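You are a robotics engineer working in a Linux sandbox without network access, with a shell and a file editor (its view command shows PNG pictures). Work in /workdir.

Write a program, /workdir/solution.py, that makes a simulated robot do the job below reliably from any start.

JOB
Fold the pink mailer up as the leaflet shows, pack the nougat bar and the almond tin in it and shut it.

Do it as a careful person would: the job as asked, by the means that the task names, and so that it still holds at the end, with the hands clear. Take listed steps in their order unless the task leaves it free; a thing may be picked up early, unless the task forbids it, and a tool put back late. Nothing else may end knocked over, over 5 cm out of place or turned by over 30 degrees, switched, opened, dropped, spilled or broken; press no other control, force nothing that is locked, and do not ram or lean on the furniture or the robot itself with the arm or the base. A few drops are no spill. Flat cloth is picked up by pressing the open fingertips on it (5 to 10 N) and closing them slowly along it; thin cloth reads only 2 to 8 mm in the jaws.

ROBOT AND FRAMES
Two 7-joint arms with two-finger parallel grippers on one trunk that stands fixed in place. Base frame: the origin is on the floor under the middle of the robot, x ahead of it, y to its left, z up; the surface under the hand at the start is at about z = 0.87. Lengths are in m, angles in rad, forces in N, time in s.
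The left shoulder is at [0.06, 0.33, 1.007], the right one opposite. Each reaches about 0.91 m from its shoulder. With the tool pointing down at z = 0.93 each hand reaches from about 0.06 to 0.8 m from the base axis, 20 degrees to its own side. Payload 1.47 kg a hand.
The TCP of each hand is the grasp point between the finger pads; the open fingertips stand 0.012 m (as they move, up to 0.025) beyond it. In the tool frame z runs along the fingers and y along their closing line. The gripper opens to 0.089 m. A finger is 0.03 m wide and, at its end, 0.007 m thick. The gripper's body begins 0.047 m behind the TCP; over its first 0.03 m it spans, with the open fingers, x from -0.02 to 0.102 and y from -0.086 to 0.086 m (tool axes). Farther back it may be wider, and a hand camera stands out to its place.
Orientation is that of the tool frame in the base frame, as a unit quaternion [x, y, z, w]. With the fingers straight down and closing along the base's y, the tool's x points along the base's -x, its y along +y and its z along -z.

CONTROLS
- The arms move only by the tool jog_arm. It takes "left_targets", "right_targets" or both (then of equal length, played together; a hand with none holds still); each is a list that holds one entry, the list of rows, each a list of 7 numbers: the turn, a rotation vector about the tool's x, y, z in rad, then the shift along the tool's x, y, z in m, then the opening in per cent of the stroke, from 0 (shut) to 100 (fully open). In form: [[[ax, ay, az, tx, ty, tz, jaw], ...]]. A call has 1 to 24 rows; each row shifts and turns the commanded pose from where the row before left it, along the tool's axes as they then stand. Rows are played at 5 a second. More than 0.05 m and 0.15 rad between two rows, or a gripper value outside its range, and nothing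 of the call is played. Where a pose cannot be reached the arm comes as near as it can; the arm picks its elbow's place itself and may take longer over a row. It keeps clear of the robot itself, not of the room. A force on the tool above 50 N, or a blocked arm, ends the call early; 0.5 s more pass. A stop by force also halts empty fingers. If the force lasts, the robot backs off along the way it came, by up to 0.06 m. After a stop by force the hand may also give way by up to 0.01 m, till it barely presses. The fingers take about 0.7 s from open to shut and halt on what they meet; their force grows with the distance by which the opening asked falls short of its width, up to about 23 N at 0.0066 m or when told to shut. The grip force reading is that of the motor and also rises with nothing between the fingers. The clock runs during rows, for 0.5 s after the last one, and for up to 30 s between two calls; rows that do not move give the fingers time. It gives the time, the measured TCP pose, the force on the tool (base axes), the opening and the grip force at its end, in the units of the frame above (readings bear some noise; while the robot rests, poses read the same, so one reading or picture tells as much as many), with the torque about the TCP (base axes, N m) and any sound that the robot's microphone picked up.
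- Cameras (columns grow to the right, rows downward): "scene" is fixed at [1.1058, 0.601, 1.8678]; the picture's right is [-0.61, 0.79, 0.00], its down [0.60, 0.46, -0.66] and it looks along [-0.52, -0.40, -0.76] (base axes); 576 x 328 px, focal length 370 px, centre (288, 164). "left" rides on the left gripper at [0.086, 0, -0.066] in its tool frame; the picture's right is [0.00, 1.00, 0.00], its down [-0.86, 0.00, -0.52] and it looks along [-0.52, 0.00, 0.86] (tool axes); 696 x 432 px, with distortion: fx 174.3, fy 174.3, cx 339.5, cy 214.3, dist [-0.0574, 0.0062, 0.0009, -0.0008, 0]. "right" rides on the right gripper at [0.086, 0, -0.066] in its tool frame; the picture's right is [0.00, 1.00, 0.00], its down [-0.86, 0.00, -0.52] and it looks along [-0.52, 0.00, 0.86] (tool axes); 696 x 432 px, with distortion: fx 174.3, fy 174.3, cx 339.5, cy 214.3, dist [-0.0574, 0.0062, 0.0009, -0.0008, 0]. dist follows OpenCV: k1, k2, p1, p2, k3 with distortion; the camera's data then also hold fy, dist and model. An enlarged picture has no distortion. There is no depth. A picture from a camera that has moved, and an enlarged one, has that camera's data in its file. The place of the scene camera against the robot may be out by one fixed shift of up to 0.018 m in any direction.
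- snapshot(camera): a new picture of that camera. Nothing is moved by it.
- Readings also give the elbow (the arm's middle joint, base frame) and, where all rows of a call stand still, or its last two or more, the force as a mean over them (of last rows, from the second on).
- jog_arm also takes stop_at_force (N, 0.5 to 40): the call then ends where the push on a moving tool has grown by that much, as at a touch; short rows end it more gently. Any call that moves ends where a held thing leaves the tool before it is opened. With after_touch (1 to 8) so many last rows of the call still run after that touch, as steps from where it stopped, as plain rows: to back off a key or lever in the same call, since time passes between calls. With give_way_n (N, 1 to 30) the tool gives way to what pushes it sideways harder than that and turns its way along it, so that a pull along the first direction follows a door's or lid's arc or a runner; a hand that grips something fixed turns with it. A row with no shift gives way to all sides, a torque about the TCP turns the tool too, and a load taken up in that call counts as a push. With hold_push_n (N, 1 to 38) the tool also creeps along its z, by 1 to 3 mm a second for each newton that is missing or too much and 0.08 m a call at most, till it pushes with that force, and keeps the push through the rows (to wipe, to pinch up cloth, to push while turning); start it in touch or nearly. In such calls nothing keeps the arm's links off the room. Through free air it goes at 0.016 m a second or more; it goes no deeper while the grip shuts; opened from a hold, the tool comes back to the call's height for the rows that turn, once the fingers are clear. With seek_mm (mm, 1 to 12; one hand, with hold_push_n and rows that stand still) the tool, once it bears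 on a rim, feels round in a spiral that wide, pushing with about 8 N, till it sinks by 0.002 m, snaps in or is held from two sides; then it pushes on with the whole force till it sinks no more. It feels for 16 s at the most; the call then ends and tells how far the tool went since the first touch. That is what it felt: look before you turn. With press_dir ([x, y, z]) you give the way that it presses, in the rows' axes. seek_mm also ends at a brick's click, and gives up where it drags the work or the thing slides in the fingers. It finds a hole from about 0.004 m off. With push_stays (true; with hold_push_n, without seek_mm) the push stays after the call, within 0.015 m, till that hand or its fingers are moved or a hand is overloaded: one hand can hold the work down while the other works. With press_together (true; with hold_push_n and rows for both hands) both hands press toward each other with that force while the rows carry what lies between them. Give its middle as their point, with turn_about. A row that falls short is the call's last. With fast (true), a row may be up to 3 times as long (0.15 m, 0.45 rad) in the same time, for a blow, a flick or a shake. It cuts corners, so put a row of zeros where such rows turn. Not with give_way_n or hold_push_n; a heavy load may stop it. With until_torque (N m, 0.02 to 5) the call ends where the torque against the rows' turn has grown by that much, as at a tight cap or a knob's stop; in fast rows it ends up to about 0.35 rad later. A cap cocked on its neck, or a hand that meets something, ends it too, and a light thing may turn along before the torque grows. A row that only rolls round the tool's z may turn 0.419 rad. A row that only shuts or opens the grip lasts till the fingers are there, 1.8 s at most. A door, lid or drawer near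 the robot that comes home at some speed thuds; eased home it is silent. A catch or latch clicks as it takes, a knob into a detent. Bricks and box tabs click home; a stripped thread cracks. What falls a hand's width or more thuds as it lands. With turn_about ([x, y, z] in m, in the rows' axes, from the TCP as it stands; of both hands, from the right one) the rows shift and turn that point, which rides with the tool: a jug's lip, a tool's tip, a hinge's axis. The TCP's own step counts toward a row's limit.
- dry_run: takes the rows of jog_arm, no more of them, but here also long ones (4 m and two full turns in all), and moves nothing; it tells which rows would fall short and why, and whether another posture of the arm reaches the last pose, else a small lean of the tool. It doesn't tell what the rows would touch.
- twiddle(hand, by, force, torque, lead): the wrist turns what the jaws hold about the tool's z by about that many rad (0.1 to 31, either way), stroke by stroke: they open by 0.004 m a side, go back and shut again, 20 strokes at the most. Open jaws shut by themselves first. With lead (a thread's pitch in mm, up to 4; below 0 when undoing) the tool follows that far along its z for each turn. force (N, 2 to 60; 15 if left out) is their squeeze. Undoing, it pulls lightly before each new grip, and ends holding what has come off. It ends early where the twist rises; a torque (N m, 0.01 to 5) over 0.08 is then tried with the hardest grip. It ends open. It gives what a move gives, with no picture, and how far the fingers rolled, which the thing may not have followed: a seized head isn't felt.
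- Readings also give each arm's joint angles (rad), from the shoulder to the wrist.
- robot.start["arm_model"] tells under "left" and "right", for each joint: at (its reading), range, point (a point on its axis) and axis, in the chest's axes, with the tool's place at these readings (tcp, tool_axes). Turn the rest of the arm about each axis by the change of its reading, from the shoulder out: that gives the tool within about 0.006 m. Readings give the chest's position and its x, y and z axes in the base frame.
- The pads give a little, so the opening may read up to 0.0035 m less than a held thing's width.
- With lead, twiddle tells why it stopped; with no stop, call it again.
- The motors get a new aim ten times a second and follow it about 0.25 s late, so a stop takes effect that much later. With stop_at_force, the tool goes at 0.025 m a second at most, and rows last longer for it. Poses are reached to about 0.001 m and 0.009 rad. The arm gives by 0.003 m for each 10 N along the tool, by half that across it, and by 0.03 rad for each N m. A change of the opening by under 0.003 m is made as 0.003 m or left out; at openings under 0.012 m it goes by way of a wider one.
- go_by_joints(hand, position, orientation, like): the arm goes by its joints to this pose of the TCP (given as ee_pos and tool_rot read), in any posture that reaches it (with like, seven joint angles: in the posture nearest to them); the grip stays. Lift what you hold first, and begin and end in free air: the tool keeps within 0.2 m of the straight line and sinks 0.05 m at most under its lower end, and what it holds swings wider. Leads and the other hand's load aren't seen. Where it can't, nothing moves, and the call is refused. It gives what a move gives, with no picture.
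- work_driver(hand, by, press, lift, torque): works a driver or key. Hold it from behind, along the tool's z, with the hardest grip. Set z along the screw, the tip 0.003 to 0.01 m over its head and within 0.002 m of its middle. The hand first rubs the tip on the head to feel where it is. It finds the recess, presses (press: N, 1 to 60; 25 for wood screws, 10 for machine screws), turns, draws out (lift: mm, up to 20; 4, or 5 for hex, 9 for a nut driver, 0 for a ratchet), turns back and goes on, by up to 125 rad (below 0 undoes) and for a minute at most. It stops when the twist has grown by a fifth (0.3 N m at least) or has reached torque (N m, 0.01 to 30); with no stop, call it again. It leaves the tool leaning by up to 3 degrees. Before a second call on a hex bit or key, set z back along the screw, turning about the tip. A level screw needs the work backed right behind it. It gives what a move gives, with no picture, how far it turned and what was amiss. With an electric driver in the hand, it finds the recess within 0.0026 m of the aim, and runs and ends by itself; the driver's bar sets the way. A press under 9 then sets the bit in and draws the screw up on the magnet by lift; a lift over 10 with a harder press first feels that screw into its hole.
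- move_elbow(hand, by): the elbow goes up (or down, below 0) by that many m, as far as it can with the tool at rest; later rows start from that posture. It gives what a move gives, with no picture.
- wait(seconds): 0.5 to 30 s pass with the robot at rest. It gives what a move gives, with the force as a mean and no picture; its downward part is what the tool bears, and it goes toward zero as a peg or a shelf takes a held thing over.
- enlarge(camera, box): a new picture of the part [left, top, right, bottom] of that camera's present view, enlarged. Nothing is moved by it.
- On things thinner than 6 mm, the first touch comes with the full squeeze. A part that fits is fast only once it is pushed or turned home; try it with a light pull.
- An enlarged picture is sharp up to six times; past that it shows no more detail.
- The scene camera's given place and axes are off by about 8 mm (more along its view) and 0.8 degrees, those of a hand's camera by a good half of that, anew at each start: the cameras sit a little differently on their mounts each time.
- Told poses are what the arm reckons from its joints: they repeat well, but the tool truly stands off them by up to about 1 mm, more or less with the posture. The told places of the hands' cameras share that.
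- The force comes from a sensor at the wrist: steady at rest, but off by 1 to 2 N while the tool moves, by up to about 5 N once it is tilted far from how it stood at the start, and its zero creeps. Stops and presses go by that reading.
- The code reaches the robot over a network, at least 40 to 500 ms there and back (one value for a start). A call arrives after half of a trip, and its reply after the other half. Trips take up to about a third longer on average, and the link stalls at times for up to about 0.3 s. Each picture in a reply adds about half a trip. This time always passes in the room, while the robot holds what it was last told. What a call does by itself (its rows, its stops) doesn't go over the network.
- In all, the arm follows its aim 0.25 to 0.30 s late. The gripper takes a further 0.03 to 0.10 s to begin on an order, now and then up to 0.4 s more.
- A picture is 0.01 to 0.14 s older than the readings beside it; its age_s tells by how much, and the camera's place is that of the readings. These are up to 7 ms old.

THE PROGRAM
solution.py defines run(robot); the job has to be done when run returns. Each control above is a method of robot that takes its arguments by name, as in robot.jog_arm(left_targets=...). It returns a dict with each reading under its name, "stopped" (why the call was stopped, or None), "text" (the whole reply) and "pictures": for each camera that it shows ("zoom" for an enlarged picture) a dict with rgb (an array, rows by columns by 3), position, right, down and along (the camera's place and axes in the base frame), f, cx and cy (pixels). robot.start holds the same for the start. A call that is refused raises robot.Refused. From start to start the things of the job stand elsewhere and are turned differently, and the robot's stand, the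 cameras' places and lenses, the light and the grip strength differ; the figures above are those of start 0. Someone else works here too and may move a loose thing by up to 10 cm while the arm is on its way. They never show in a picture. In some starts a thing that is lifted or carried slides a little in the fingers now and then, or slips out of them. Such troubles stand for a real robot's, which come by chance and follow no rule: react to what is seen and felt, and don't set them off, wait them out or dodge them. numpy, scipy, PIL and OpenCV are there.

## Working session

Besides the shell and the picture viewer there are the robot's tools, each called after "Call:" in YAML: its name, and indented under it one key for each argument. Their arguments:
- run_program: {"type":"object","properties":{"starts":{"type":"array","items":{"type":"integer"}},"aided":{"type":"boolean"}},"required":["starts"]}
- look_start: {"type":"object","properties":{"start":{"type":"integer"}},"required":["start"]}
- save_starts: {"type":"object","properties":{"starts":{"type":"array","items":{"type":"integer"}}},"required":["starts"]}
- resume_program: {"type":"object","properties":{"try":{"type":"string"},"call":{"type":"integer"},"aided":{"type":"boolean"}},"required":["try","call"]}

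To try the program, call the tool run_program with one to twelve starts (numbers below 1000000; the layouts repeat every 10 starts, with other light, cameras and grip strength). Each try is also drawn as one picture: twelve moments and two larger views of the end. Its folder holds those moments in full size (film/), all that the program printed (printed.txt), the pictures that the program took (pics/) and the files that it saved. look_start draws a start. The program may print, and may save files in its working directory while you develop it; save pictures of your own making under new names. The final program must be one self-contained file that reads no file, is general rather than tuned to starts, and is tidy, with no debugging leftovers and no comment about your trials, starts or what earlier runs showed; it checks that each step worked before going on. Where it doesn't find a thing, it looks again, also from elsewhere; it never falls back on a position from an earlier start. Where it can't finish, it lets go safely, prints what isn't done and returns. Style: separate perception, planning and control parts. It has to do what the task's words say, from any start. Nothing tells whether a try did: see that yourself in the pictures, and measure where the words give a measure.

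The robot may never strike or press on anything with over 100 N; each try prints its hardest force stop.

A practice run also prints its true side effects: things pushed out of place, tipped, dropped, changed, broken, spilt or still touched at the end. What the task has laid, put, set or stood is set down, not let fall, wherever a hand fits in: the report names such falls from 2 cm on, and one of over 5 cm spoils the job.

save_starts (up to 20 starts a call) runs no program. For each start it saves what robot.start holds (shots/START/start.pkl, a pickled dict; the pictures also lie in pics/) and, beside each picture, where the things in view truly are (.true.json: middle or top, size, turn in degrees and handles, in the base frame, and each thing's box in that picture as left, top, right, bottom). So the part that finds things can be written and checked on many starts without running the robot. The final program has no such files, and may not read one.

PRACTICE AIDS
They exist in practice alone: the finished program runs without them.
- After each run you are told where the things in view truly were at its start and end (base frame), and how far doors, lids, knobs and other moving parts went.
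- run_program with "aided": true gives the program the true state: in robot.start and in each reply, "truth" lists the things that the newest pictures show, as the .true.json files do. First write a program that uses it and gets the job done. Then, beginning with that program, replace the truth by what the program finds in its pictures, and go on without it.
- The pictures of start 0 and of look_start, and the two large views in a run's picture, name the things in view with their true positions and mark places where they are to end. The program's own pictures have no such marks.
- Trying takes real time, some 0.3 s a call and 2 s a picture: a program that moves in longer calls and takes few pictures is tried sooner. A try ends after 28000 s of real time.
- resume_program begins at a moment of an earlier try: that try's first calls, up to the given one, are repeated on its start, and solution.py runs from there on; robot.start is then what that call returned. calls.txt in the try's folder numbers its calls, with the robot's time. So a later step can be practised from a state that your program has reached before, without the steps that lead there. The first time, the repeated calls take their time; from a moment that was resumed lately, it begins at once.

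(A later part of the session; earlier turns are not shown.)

```bash
cd /workdir/dev; cat ctl.py; cat r_inj.py; cat r_full.py; cat x2.py
```

```text
# ----------------------------------------------------------------------------------------
# Control: moving the hands
# ----------------------------------------------------------------------------------------

ROW_S = 0.2
MAX_ROWS = 24
STAY = (None, None, None)
TOUCHED, LOST, SHORT = 'changed by as much', 'left the tool', 'out of reach'


class Trouble(Exception):
    """A step did not go as it should."""


class Hands:
    """Plays tool paths on the robot and keeps track of what each hand was last told."""

    def __init__(self, robot):
        self.robot = robot
        self.reading = robot.start
        self.clicks = 0
        self.models = {hand: ArmModel(robot.start, hand) for hand in HANDS}
        self.aim = {hand: self.pose(hand) for hand in HANDS}
        self.jaw = {hand: min(STROKE, self.opening(hand)) for hand in HANDS}

    def pose(self, hand):
        return (np.array(self.reading[hand + '_ee_pos'], float),
                Rotation.from_quat(self.reading[hand + '_tool_rot']).as_matrix())

    def opening(self, hand):
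        return self.reading[hand + '_opening'] / MM

    def joints(self, hand):
        return np.array(self.reading[hand + '_joint angles'], float)

    def rest(self, seconds):
        self.reading = self.robot.wait(seconds=seconds)

    def take_bearings(self, hand):
        """Go on from where the hand truly is."""
        self.aim[hand] = self.pose(hand)

    def shifted(self, hand, offset):
        """A waypoint `offset` (mm, base axes) from the hand's aim."""
        return self.aim[hand][0] + np.asarray(offset, float) * MM, None, None

    def ease_off(self, hand, offset):
        """Leaves a contact by `offset` (mm, base axes) and takes fresh bearings in free air."""
        self.move(hand, [self.shifted(hand, offset)], speed=0.06, dwell=1, roughly=True)
        self.take_bearings(hand)

    def back_out(self, hand, millimetres):
        """Draws the fingers back along their own length."""
        self.ease_off(hand, -millimetres * self.aim[hand][1][:, 2])

    def spaced(self, hand, path, speed, spin):
        """One waypoint for each row along `path`, a list of (position, attitude, opening) in
        which None stands for "as before"."""
        marks = [(*self.aim[hand], self.jaw[hand])]
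        for waypoint in path:
            position, attitude, jaw = marks[-1]
            goal, goal_attitude, goal_jaw = (old if new is None else new for old, new in zip(marks[-1], waypoint))
            swing, twist = swing_of(attitude), twist_of(attitude)
            more_swing = swing_of(goal_attitude) - swing
            more_twist = self.roll_between(hand, (position, attitude), (goal, goal_attitude))
            count = int(np.ceil(max(1.0, np.linalg.norm(goal - position) / (speed * ROW_S),
                                    (np.linalg.norm(more_swing) + abs(more_twist)) / (spin * ROW_S)) - 1e-6))
            for part in np.arange(1, count + 1) / count:
                turned = from_rotvec(swing + more_swing * part) @ tool_attitude(np.degrees(twist + more_twist * part))
                marks.append((position + (goal - position) * part, turned, jaw + (goal_jaw - jaw) * part))
        return marks[1:]

    def rows(self, hand, marks):
        rows = []
        for (position, attitude, *_), (goal, goal_attitude, jaw) in zip([self.aim[hand]] + marks, marks):
            row = *rotvec(attitude.T @ goal_attitude), *(attitude.T @ (goal - position)), np.clip(100.0 * jaw / STROKE, 0.0, 100.0)
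            rows.append([float(value) if abs(value) > 1e-9 else 0.0 for value in row])
        return rows

    @staticmethod
    def roll_between(hand, first, second):
        """The roll from one pose to another that does not wind the last joint past its stop."""
        short = wrap(twist_of(second[1]) - twist_of(first[1]))
        if abs(short) < 0.6:
            return short

        def unwound(position, attitude):
            bearing = bearing_of(hand, position - 0.25 * attitude[:, 2])
            return bearing + wrap(twist_of(attitude) - bearing)

        return unwound(*second) - unwound(*first)

    def move(self, hand, path, **options):
        """Moves one hand along a path; tells whether a touch that was asked for ended it."""
        return self.move_together({hand: path}, **options)

    def move_together(self, paths, speed=0.2, spin=0.7, dwell=0, carrying=False, roughly=False, **options):
        """Fingers that touch card on both sides count for the robot as holding it, so its report that a moving
        hand has lost its grip is heeded only while `carrying`. A path followed `roughly` goes on where it falls short."""
        restarts = 0
        paths = {hand: list(path) + [STAY] * dwell for hand, path in paths.items()}
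        while any(paths.values()):
            paths = {hand: self.spaced(hand, path or [STAY], speed, spin) for hand, path in paths.items()}
            length = max(map(len, paths.values()))
            paths = {hand: marks + marks[-1:] * (length - len(marks)) for hand, marks in paths.items()}
            played = length // -(-length // MAX_ROWS)
            stopped = self.play({hand: marks[:played] for hand, marks in paths.items()}, options)
            if stopped and TOUCHED in stopped:
                return True
            if stopped:
                restarts += 1
                brushed = LOST in stopped and not carrying and any(hand + ' hand' in stopped for hand in paths)
                if restarts > 6 or not (brushed or SHORT in stopped and roughly):
                    raise Trouble(stopped)
                row = re.search(r'row (\d+)', stopped)
                played = (int(row.group(1)) if row else played) + (1 if SHORT in stopped else -1)
            paths = {hand: marks[played:] for hand, marks in paths.items()}
        return False

    def play(self, paths, options):
        """One call to the arms; gives the reason why it was stopped, or None."""
        targets = {hand + '_targets': [self.rows(hand, marks)] for hand, marks in paths.items()}
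        try:
            self.reading = self.robot.jog_arm(**targets, **options)
        except self.robot.Refused as refusal:
            raise Trouble(str(refusal)) from refusal
        lines = self.reading['text'].splitlines()
        self.clicks += sum(line.count('click') for line in lines if line.startswith('heard'))
        stopped = self.reading['stopped'] or next((line for line in lines if SHORT in line), None)
        for hand, marks in paths.items():
            self.aim[hand], self.jaw[hand] = marks[-1][:2], marks[-1][2]
            if stopped or 'hold_push_n' in options:
                self.take_bearings(hand)
        return stopped

    def feel_way(self, hand, path, newtons=8.0, **options):
        """Moves slowly along a path on which nothing should be."""
        if self.move(hand, path, stop_at_force=newtons, **options):
            raise Trouble(f'something is in the way of the {hand} hand')

    def push(self, hand, path, direction, newtons, **options):
        """Moves along a path while pushing toward `direction` (base axes) with a steady force."""
        way = self.aim[hand][1].T @ unit(direction)
        return self.move(hand, path, hold_push_n=float(newtons), press_dir=[float(v) for v in way], **options)

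    def go_plainly(self, hand, position, attitude):
        """Goes to a pose in the arm's plain posture, unless the arm has much that posture already or cannot."""
        plain = self.models[hand].posture(position, attitude)
        if plain is None or np.abs(plain - self.joints(hand)).max() < 0.3:
            return
        try:
            self.reading = self.robot.go_by_joints(hand=hand, position=position.tolist(), like=plain.tolist(),
                                                   orientation=Rotation.from_matrix(attitude).as_quat().tolist())
        except self.robot.Refused:
            return
        self.take_bearings(hand)
LAYOUT = {165: 0, 9: 1, -49: 2, 68: 3, 162: 4, 154: 5, 42: 6, -4: 7, 55: 8, 49: 9}
USED = set()
def first(tag):
    if tag in USED: return False
    USED.add(tag); return True
def inject(e, k):
    J = Job
    if k in (0, 1):
        def lock_roll(side):
            if side == ('left', 'right')[k] and first('roll'):
                e.say('  INJECT no lock'); e.hands.move('right', [(None, None, 30.0)], dwell=4); e.hands.ease_off('right', 80.0 * UP)
            else: J.lock_roll(e, side)
        e.lock_roll = lock_roll
    if k in (2, 5):
        real = wing_path
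        def short(side, lid, wing):
            p = real(side, lid, wing)
            if first('wing' + side) and (k == 2 or side == 'right'):
                e.say('  INJECT short wing'); return p[:-(3 if k == 5 else 6 if side == 'right' else 3)]
            return p
        globals()['wing_path'] = short
    if k == 5:
        prog = e.programme
        def programme():
            return [s._replace(done=lambda: True) if s.name == 'fold in the right wing' else s for s in prog()]
        e.programme = programme
    if k in (3, 4):
        def shut():
            if not first('shut'): return J.shut(e)
            e.say('  INJECT bad shut'); e.pin(); start = straddling_stance(0.0)
            e.hover('right', [moved(start, 50.0 * UP - 70.0 * ALONG), moved(start, 50.0 * UP)])
            e.move('right', [start], speed=0.08)
            e.move('right', [straddling_stance(a) for a in steps(0.0, 45.0, 8.0)], speed=0.06, dwell=1)
            if k == 3:
                e.move('right', [tucking_stance(*a) for a in TUCKING], speed=0.025, spin=0.25, dwell=1)
            else:
                e.move('right', [closing_stance(a, 0.0, 0.0) for a in (50.0,)], speed=0.03, dwell=3)
            e.move('right', [closing_stance(a, 0.0, 86.0 if k == 3 else 0.0) for a in (54.0, 66.0, 77.0, 82.0, 88.0, 95.0)], speed=0.03, dwell=6)
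            e.hands.ease_off('right', 60.0 * UP); e.unpin(); e.hands.rest(3.0); e.glance(*e.placed([front_viewpoint()]))
        e.shut = shut
    if k == 6:
        def carry_item(path):
            item, _ = e.load
            if item is BAR and len(path) == 3 and first('drop bar'):
                e.hands.move(item.hand, path, speed=0.15); e.say('  INJECT drop bar'); e.hands.move(item.hand, [(None, None, 60.0)], dwell=5); raise Trouble('slipped')
            if item is TIN and first('drop tin'):
                e.hands.move(item.hand, path, speed=0.15); e.say('  INJECT drop tin'); e.hands.move(item.hand, [(None, None, 70.0)], dwell=5); raise Trouble('slipped')
            J.carry_item(e, path)
        e.carry_item = carry_item
    if k in (7, 8):
        spots = {7: ['overfold_wall:3', 'raise_back_wall:14', 'fold_ear:5', 'raise_side:9', 'crease_tuck:10', 'draw_bar:7'],
                 8: ['raise_front_wall:13', 'raise_back_wall:12', 'carry:6', 'raise_side:6', 'roll_side:11', 'set_down:3', 'swing_lid:7']}[k]
        play = e.hands.play
        def bomb(paths, options):
            out = play(paths, options); f = sys._getframe()
            while f:
                tag = f'{f.f_code.co_name}:{f.f_lineno - f.f_code.co_firstlineno}'
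                if tag in spots and (tag != 'set_down:3' or e.load[0] is TIN) and first(tag):
                    e.say('  INJECT stop in', tag)
                    for h in paths: e.hands.take_bearings(h)
                    raise Trouble('injected')
                f = f.f_back
            return out
        e.hands.play = bomb
def run(robot):
    e = Dev(robot)
    m = true_thing(robot.start, 'pink mailer')
    inject(e, KIND if KIND is not None else LAYOUT[round(m['yaw'])])
    try: e.work()
    except SystemExit: pass
    except Exception:
        import traceback; e.say('CRASH', traceback.format_exc()[-900:]); print('CRASH')
    e.say(f'END #{e.robot.n} {e.robot.t:.0f}s')
RESUME, CALL, STOP_AFTER = '', 0, None
def run(robot):
    e = Dev(robot)
    try: e.work()
    except SystemExit: pass
    except Exception:
        import traceback; e.say('CRASH', traceback.format_exc()[-900:]); print('CRASH')
    e.say(f'END #{e.robot.n} {e.robot.t:.0f}s')

STATE = ('box', 'angles', 'locked', 'handle', 'load')
def pack_state(v):
    return ('pose', *v.origin, v.yaw) if isinstance(v, Pose) else v
class Dev(Job):
    def __init__(s, robot):
        first = CALL if 'left' not in robot.start.get('pictures', {}) or 'scene' not in robot.start['pictures'] else 0
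        spy = Spy(robot, first); super().__init__(spy); s.robot = spy; spy.job = s; s.say = spy.say; s.k = 0; s.skip = None
        s.states = {'arm_model': spy.start['arm_model']}
        if first:
            st = pickle.load(open(f'/workdir/runs/{RESUME}/states.pkl', 'rb'))[first]
            s.box = Pose(*st['box']); s.angles, s.locked, s.handle, s.eyes.errors, s.skip = st['angles'], st['locked'], st['handle'], st['errors'], st['step']
            s.hands.aim, s.hands.jaw = st['aim'], st['jaw']
    def get_ready(s):
        if not s.skip: super().get_ready()
    def survey(s, elsewhere=False):
        if s.skip: return
        super().survey(elsewhere); s.say(f'#{s.robot.n} survey', s.box.origin[:2] * 1000, f'{np.degrees(s.box.yaw):.0f}')
    def achieve(s, step):
        if s.skip and step.name != s.skip: return
        s.skip = None
        s.states[s.robot.n] = dict(step=step.name, box=(*s.box.origin, s.box.yaw), angles=dict(s.angles), locked=set(s.locked), handle=s.handle, errors=dict(s.eyes.errors), aim=dict(s.hands.aim), jaw=dict(s.hands.jaw))
        pickle.dump(s.states, open('states.pkl', 'wb'))
        s.say(f'== #{s.robot.n} {s.robot.t:.0f}s', step.name)
        def act():
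            try: step.act()
            except Trouble as t: s.say(f'  TROUBLE #{s.robot.n}', str(t)[:200]); raise
        def done():
            d = step.done()
            if not d: s.say(f'  NOT DONE #{s.robot.n}', ' '.join(f'{abbr(k)}={v:.0f}' for k, v in sorted(s.angles.items())))
            return d
        super().achieve(step._replace(act=act, done=done))
        if step.name == STOP_AFTER: raise SystemExit
    def keep(s, tag, views, **more):
        s.k += 1; t = true_box(s.robot.last)
        vs = [dict(picture=dict(v.picture, rgb=cv2.imencode('.png', v.picture['rgb'])[1]), camera=v.camera, tool=v.tool, balls=v.balls) for v in views]
        pickle.dump(dict(tag=tag, n=s.robot.n, views=vs, true=t and (*t.origin, t.yaw), angles=true_angles({'truth': list(s.robot.known.values())}), errors=dict(s.eyes.errors),
                         known=s.robot.known, **more), open(f'look{s.k:02d}.pkl', 'wb'))
        return t
    def look(s, outcomes=(), swept=()):
        if s.skip: return
        prior = dict(prior=(*s.box.origin, s.box.yaw), prior_angles=dict(s.angles), outcomes=outcomes, swept=swept, locked=set(s.locked))
        try: super().look(outcomes, swept)
        finally:
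            t = s.keep('look', s.views, found=(*s.box.origin, s.box.yaw), found_angles=dict(s.angles), **prior)
            truth = true_angles({'truth': list(s.robot.known.values())}); p = Pose(*prior['prior'])
            err = '' if t is None else f'err={t.local(s.box.origin)[:2]},{np.degrees(wrap(s.box.yaw - t.yaw)):.1f}'
            named = set(swept) | {k for o in outcomes[:1] for k in o if 'ear' not in k}
            show = [k for k in sorted({*s.angles, *truth}) if k in named or (k in truth and abs(s.angle(k) - truth[k]) > 5.5)]
            s.say(f'#{s.robot.n} L{s.k}', ''.join(v.camera[0] for v in s.views), f'moved={p.local(s.box.origin)[:2]},{np.degrees(wrap(s.box.yaw - p.yaw)):.0f}', err, f'cov={coverage(s.views, Shape(s.box, s.angles)):.2f}',
                  ' '.join(f'{abbr(k)}={s.angle(k):.0f}' + (f'/{truth[k]:.0f}' if k in truth else '') for k in show))
    def in_tray(s, item):
        p = super().in_tray(item); t = s.robot.known.get(item.name)
        s.keep('tray ' + item.name, s.tray_views + s.views, found=(*s.box.origin, s.box.yaw))
        s.say('   in tray', item.name, p, t and s.box.local(t['centre'])); return p
    def grips(s, item):
        ok = super().grips(item); t = s.robot.known.get(item.name); p, R = s.hands.pose(item.hand)
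        print('   load', ok, f'{s.hands.opening(item.hand):.1f}', t and (np.array(t['centre']) - p) @ R / MM, file=s.robot.full); return ok
```

```bash
cd /workdir/dev; cat plan.py
```

```text
# ----------------------------------------------------------------------------------------
# Planning: where the fingers go. A waypoint is (TCP, attitude, opening); those planned
# here are in the blank's frame and in millimetres.
# ----------------------------------------------------------------------------------------

ALONG, LIDWARD = np.array([1.0, 0.0, 0.0]), np.array([0.0, 1.0, 0.0])
WALLS = {'front': -1.0, 'back': 1.0}
CREASE_S = 6.0
TIP_CORNERS = np.array([(x * width, y * thick, -back) for x in (-1, 1) for y in (-1, 1)
                        for width, thick, back in ((16.0, 6.5, 0.0), (8.0, 13.5, 8.0))])


def stance(point, attitude, opening, finger=None):
    """The waypoint that has the middle between the fingertips at `point`; with `finger`, a
    direction, the tip of the pad on that side instead."""
    offset = np.array([0.0, 0.0, tip_length(opening)])
    if finger is not None:
        offset[1] = np.sign(attitude[:, 1] @ finger) * opening / 2.0
    return np.asarray(point, float) - attitude @ offset, attitude, opening


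def against(point, normal, attitude):
    """The shut fingertips just touching a surface, their middle over `point`."""
    return stance(point - (TIP_CORNERS @ attitude.T @ normal).min() * normal, attitude, 0.0)


def touching(point, normal, attitude):
    """The shut fingertips just touching a surface, their foremost corner at `point`."""
    corners = TIP_CORNERS @ attitude.T
    depth = corners @ normal
    foremost = np.average(corners, 0, np.exp((depth.min() - depth) / 1.5))
    return stance(point - foremost + (foremost @ normal - depth.min()) * normal, attitude, 0.0)


def moved(waypoint, offset):
    return waypoint[0] + offset, *waypoint[1:]


def on_panel(name, angles, flat_point):
    """Where a point of the flat blank lies once its panel is folded."""
    rot, shift = fold(angles)[name]
    return rot @ np.asarray(flat_point, float) + shift


def behind(name, angles, flat_point, attitude, gap=0.0):
    """The shut fingertips `gap` off a point of a panel's outer face."""
    normal = -fold(angles)[name][0][:, 2]
    return against(on_panel(name, angles, [*flat_point, -gap]), normal, attitude)


def pushed_to(name, angles, tcp, attitude):
    """The angle to which shut fingertips at this pose have pushed a panel from behind."""
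    panel = PANELS[name]
    rot, shift = fold(angles)[panel.parent]
    corners = (stance(np.zeros(3), attitude, 0.0)[0] * -1.0 + tcp + TIP_CORNERS @ attitude.T - shift) @ rot - panel.pivot
    out, up = corners @ panel.out, corners[:, 2]
    return np.degrees(np.max(np.arctan2(up, out) + np.arcsin(CARD / 2.0 / np.hypot(out, up))))


def steps(first, last, size):
    """Values from `first` (left out) to `last`, no more than `size` apart."""
    return np.linspace(first, last, int(np.ceil(abs(last - first) / size)) + 1)[1:]


def look_up(table, key):
    """The row of a table at `key`, interpolated."""
    return [np.interp(key, list(table), column) for column in zip(*table.values())]


def between(first, last, turn_by, part):
    return Pose(*(first.origin + (last.origin - first.origin) * part), first.yaw + turn_by * part)


# --- sliding the flat blank under a fingertip of each hand

BLANK_MIDDLE, DRAG_RADIUS = 45.0 * LIDWARD, 125.0
DRAG_LINES = ((np.zeros(3), 0.0), (BLANK_MIDDLE, 90.0))
SHIFT_FOLLOWS, TURN_FOLLOWS = 0.85, 0.62
MAX_SHIFT, MAX_TURN, MAX_SKEW = 0.17, 95.0, 55.0


def reaching(hand, places):
    """A tool attitude (base frame) that reaches all these places on the table."""
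    offsets = np.array(places) - SHOULDER[hand]
    bearing = np.degrees(np.arctan2(offsets[:, 1].mean(), offsets[:, 0].mean()))
    lean = np.clip((np.linalg.norm(offsets[:, :2], axis=1).max() - 0.65) * 170.0, 0.0, 22.0)
    return tool_attitude(bearing, lean, bearing + 180.0)


def plan_stroke(blank, goal):
    """Each hand's track (base frame) for one stroke toward `goal`. The blank is first brought to the goal's
    place, where it has room, and turned there. It follows the fingers only in part, so they stand on two
    opposite arms of its cross, where they meet no slit as they creep; and they stay nearly abreast."""
    far = np.linalg.norm(goal.point(BLANK_MIDDLE) - blank.point(BLANK_MIDDLE)) > 0.06
    wanted = 0.0 if far else np.clip(np.degrees(wrap(goal.yaw - blank.yaw)) / TURN_FOLLOWS, -MAX_TURN, MAX_TURN)
    for turn_by in wanted * np.linspace(1.0, 0.0, 11):
        lead = np.degrees(blank.yaw) + turn_by * TURN_FOLLOWS / 2.0
        skew, pivot = min((((lead + line) % 180.0 - 90.0, pivot) for pivot, line in DRAG_LINES), key=lambda entry: abs(entry[0]))
        if abs(skew) + abs(turn_by) / 2.0 <= MAX_SKEW:
            break
    turned = Pose(*blank.origin, blank.yaw + np.radians(turn_by * TURN_FOLLOWS))
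    middle = blank.point(pivot + CARD * UP)
    shift = (goal.point(BLANK_MIDDLE + CARD * UP) - turned.axes @ (BLANK_MIDDLE - pivot) * MM - middle) / SHIFT_FOLLOWS
    shift *= min(1.0, MAX_SHIFT / max(np.linalg.norm(shift), MM))
    middle = middle - shift * (1.0 - SHIFT_FOLLOWS) / 2.0
    parts = np.linspace(0.0, 1.0, 2 + int(abs(turn_by) / 5.0))
    return {hand: [middle + shift * part + DRAG_RADIUS * MM * heading(side + skew + turn_by * (part - 0.5)) for part in parts]
            for hand, side in (('left', 90.0), ('right', -90.0))}


def drag_stance(place, attitude, height):
    """The waypoint (base frame) with the shut fingertips `height` over a place."""
    tcp, _, opening = against(place / MM + height * UP, UP, attitude)
    return tcp * MM, attitude, opening


def viewpoint(hand, target, roll):
    """The waypoint (base frame) from which a hand's camera, rolled by so much, looks down on `target`."""
    bearing = np.degrees(bearing_of(hand, target))
    attitude = tool_attitude(bearing + roll, 18.0, bearing + 180.0)
    return target - attitude @ [0.03, 0.0, 0.33], attitude, None


# --- the long walls: each is pried off the table by the free edge of its last panel

WORK_X = -32.0
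FREE_EDGE = {'front': ('front', -LID_Y), 'back': ('tuck', TUCK_TIP)}


def floor_stance(wall):
    """Holding the floor down, out of the way of this wall."""
    away = -90.0 * WALLS[wall]
    return against(np.array([WORK_X, -15.0 * WALLS[wall], CARD]), UP, tool_attitude(away, 20.0, away))


def lid_stance():
    """Holding the flat lid down while the tuck flap is pried up."""
    return against(np.array([WORK_X, 160.0, CARD]), UP, tool_attitude(-120.0, 25.0, -65.0))


def from_wall(wall, lean):
    return tool_attitude(180.0, lean, 90.0 * WALLS[wall])


def pry_stance(wall, angle, gap=0.0):
    """The face of one pad on the free edge, whose panel is raised by `angle`."""
    name, edge = FREE_EDGE[wall]
    point = on_panel(name, {name: angle}, [WORK_X, edge + gap * WALLS[wall], 0.0])
    return stance(point, from_wall(wall, 5.0), 50.0, WALLS[wall] * LIDWARD)


def scoop_stance(wall, angle, overlap):
    """One pad as a ramp under the free edge, `overlap` in from it."""
    point = on_panel(wall, {wall: angle}, [WORK_X, FREE_EDGE[wall][1] - overlap * WALLS[wall], 0.0])
    point[2] = max(point[2], 6.0)
    return stance(point, from_wall(wall, 38.0), 44.0, WALLS[wall] * LIDWARD)


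def wall_stance(wall, angle, radius, lean=48.0, gap=0.0):
    """The shut fingertips behind a long wall, `radius` from its crease."""
    return behind(wall, {wall: angle}, (WORK_X, WALLS[wall] * (HALF_Y + radius)), from_wall(wall, lean), gap)


# --- the front wall as a handle

HANDLE_X = 52.0


def handle_stance(side, opening):
    """Astride the upright front wall, at the end that leaves this side of the box free."""
    return stance([-SIDES[side] * HANDLE_X, -HALF_Y, 32.0], tool_attitude(90.0 + 90.0 * SIDES[side]), opening)


def carried(held, position, attitude):
    """Where the box is when the hand that holds it at `held` has come to this pose (base frame)."""
    yaw = twist_of(attitude) - twist_of(held[1])
    return Pose(*(position - turn(UP, yaw) @ held[0] * MM)[:2], TABLE_Z, yaw)


def tilted(waypoint, side, angle):
    """A waypoint that rides with the blank as this side is raised about the far side's edge."""
    pivot, rot = -SIDES[side] * SIDE_TIP * ALONG, turn(-SIDES[side] * LIDWARD, np.radians(angle))
    return pivot + rot @ (waypoint[0] - pivot), rot @ waypoint[1], waypoint[2]


# --- ears and side walls


def from_side(side, lean, azimuth=0.0, twist=0.0):
    """A tool that comes from this side of the box, its camera to the front; `azimuth` swings its
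    top toward the lid, and `twist` its camera toward the box."""
    toward = azimuth if side == 'right' else 180.0 - azimuth
    return tool_attitude(-90.0 - twist * SIDES[side], lean, toward)


EAR_PUSH = {'front': {0.0: (90.0, 39.0, 30.0, 24.0, 12.0, 0.0)},
            'back': {35.0: (90.0, 42.0, 17.0, 48.0, 15.0, 25.0), 105.0: (84.0, 39.0, 24.0, 24.0, -12.0, 5.0)}}


def ear_stance(side, wall, angle, gap=0.0):
    """The shut fingertips behind an ear. The back ear is reached under the lid's wing, and pushed low
    down: a higher push tips the back wall, and the ear's corner digs into the side piece."""
    name = f'{side} {wall} ear'
    upright, radius, height, *tool = look_up(EAR_PUSH[wall], angle)
    point = SIDES[side] * (EAR_X + radius - gap / 5.0), WALLS[wall] * (HALF_Y + height)
    return behind(name, {wall: upright, name: angle}, point, from_side(side, *tool), gap)


def chain_stance(side, angle):
    """The shut fingertips under the whole side piece, which is raised by `angle`."""
    name = side + ' outer'
    attitude = from_side(side, np.interp(angle, (30.0, 90.0), (45.0, 33.0)), 0.0, np.interp(angle, (30.0, 90.0), (45.0, 5.0)))
    return behind(name, {name: angle}, (SIDES[side] * (HALF_X + np.interp(angle, (20.0, 60.0), (118.0, 112.0))), -15.0), attitude)


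def roll_stance(side, x, z, lean, opening):
    """Astride the side wall, with the tip of the inner pad at (x, z)."""
    return stance([SIDES[side] * x, 0.0, z], from_side(side, lean), opening, -SIDES[side] * ALONG)


ROLL_X, RIM = 84.85, 65.5
ROLL_OVER = ((98.0, 114.0, 32.0, 20.0), (82.0, 116.0, 29.0, 38.0), (65.0, 111.0, 26.0, 54.0), (50.0, 100.0, 22.0, 64.0),
             (39.0, 85.0, 18.0, 64.0), (34.0, 68.0, 15.0, 61.0))
ROLL_AGAIN = ((105.0, 84.0, 38.0, 66.0), (80.0, 78.0, 36.0, 66.0), (58.0, 78.0, 28.0, 66.0), (34.0, 68.0, 15.0, 61.0))
ROLL_IN = ((37.0, 51.0, 12.0, 56.0), (46.5, 37.5, 8.0, 45.0), (58.5, 30.0, 3.0, 32.0), (68.0, 28.5, -2.0, 22.5))


def nudge_stance(side, lean_of_lid):
    """Behind a lid wing, as if the lid stood on an upright back wall and leant back by so much."""
    return behind(side + ' wing', {'back': 90.0, 'lid': -lean_of_lid}, (SIDES[side] * 116.0, 185.0), from_side(side, 50.0, 5.0, 50.0))


def astride_roll(side, height, opening, lean=0.0):
    return stance([SIDES[side] * ROLL_X, 0.0, height], from_side(side, lean), opening)


def roll_top_stance(side):
    return stance([SIDES[side] * (ROLL_X - 1.0), 0.0, RIM], from_side(side, 0.0), 0.0)


# --- the lid's wings

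TRAY = {'front': 90.0, 'back': 89.0,
        **{f'{side} {part}': 90.0 for side in SIDES for part in ('outer', 'top', 'inner', 'front ear', 'back ear')}}
WING_PUSH = {0.0: (0.0, 24.0), 35.0: (20.0, 24.0), 72.0: (17.0, 24.0), 100.0: (5.0, 30.0), 135.0: (-3.0, 30.0), 160.0: (-16.0, 28.0)}
WING_TOOL = {30.0: (58.0, 38.0, 40.0), 80.0: (48.0, 15.0, 40.0), 125.0: (33.0, -10.0, 5.0)}
LID_YIELDS_TO = -21.0


def wing_stance(side, lid, angle, height, gap=0.0):
    """A corner of the shut fingertips behind a wing, `height` above the lid's hinge."""
    name = side + ' wing'
    angles = {**TRAY, 'lid': lid, name: angle}
    point = on_panel(name, angles, [SIDES[side] * (WING_X + 30.0), LID_Y + height, -gap])
    return touching(point, -fold(angles)[name][0][:, 2], from_side(side, *look_up(WING_TOOL, angle)))


def wing_path(side, lid, wing):
    """A flat wing is pushed low down, where it has little lever on the lid; the lid and the box give way even so.
    Once the wing stands out from the lid, the push moves up, away from the wing's slanted edge."""
    flat = wing < 30.0
    path = []
    for angle in steps(-10.0, max(WING_PUSH), 9.0):
        give, height = look_up(WING_PUSH, angle if flat else max(angle, 100.0))
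        path.append(wing_stance(side, (max(lid, LID_YIELDS_TO) if flat else lid) + give, angle, height))
    return path


# --- packing: the bar goes along the front wall, the tin behind it

GRIP_HEIGHT = 5.0
BAR_Y = -29.0
SET_PLACE = {BAR: (-3.0, 180.0), TIN: (22.0, -90.0)}
PEEKS = np.array([(0.0, 0.0, 0.0), (0.0, -45.0, 0.0), (40.0, 0.0, 0.0), (30.0, -30.0, 30.0), (0.0, 0.0, 0.0)])
WAY_IN = {BAR: [(-200.0, -40.0, 0.0)], TIN: [(150.0, -195.0, 0.0), (160.0, -90.0, 0.0)]}


def grip_frame(item, spot):
    """The frame in which a hand takes an item: across the bar, its camera away from the robot."""
    bearing = bearing_of(item.hand, spot.origin)
    return Pose(*spot.origin, bearing + wrap(2.0 * (spot.yaw - bearing)) / 2.0 if item is BAR else 0.0)


def grip_stance(opening, height=0.0):
    """Astride an item, in the frame of the spot where it lies."""
    return stance([0.0, 0.0, GRIP_HEIGHT + height], tool_attitude(0.0), opening)


def holding_stance(item, height):
    return *grip_stance(item.width, height)[:2], None


def drawing_stance(inner_y, height=0.0):
    """One pad just outside the front wall, the other inside the box at `inner_y`."""
    outer_y = -HALF_Y - 4.0
    return stance([0.0, (inner_y + outer_y) / 2.0, CARD + 8.0 + height], tool_attitude(180.0), inner_y - outer_y)


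# --- the tuck flap and the lid

LID_X = -28.0
LID_LENGTH = TUCK_Y - LID_Y
PIN_LEAN = 14.0


def pin_stance():
    """Both open fingertips on the outer edge of the right side wall, clear of the lid."""
    attitude = tool_attitude(0.0, PIN_LEAN, 0.0)
    return stance(np.array([HALF_X + CARD / 2.0, 0.0, RIM]) + 11.5 * attitude[:, 0], attitude, 60.0)


def from_front(lean):
    return tool_attitude(180.0, lean, -90.0)


def tuck_stance(lid, tuck, opening, depth=28.0):
    """Astride the tuck flap, with the fingertips `depth` in from its free edge."""
    point = on_panel('tuck', {**TRAY, 'lid': lid, 'tuck': tuck}, [LID_X, TUCK_TIP - depth, CARD / 2.0])
    return stance(point, from_front(TRAY['back'] - 90.0 + lid + tuck), opening)


def lifting_stance(lid, tuck):
    """The shut fingertips under the tuck flap's left corner."""
    angles = {**TRAY, 'lid': lid, 'tuck': tuck}
    point = on_panel('tuck', angles, [-55.0, TUCK_TIP - 18.0, CARD])
    return against(point, fold(angles)['tuck'][0][:, 2], from_side('left', 58.0))


def lid_point(lid, inset):
    return on_panel('lid', {**TRAY, 'lid': lid}, [LID_X, TUCK_Y - inset, 0.0])


def closing_stance(lid, lean, opening, inset=36.0):
    """The back finger on the lid, `inset` from the tuck flap's crease."""
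    return stance(lid_point(lid, inset), from_front(lean), opening, LIDWARD)


def tucking_stance(lid, tuck):
    """The back finger on the lid and the front one holding the tuck flap bent in."""
    chord = lid_point(lid, 36.0) - on_panel('tuck', {**TRAY, 'lid': lid, 'tuck': tuck}, [LID_X, TUCK_Y + 35.0, 0.0])
    return closing_stance(lid, np.degrees(np.arctan2(chord[2], chord[1])), np.linalg.norm(chord))


def swinging_stance(lid):
    """The shut fingertips behind the lid, near the tuck flap's crease."""
    return behind('lid', {**TRAY, 'lid': lid}, (LID_X, TUCK_Y - 22.0), from_front(np.interp(lid, (-30.0, 20.0), (-22.0, -42.0))))


def straddling_stance(lid):
    """The back finger on the lid and the front one well over the tuck flap."""
    return closing_stance(lid, np.interp(lid, (10.0, 45.0), (-46.0, -18.0)), 86.0, np.interp(lid, (0.0, 45.0), (28.0, 36.0)))


TUCKING = ((45.0, 66.0), (46.0, 78.0), (47.0, 90.0), (49.0, 103.0), (52.0, 116.0))
ENTERING = ((56.0, 117.0), (60.0, 116.0), (64.0, 115.0), (67.0, 113.0))
RELEASING = ((71.0, 21.0, 43.0), (74.0, 10.0, 52.0), (77.0, 0.0, 64.0))


def front_viewpoint():
    """From here the camera sees whether the tuck flap is outside the front wall."""
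    return np.array([-20.0, -105.0, 175.0]), tool_attitude(-90.0), None
```

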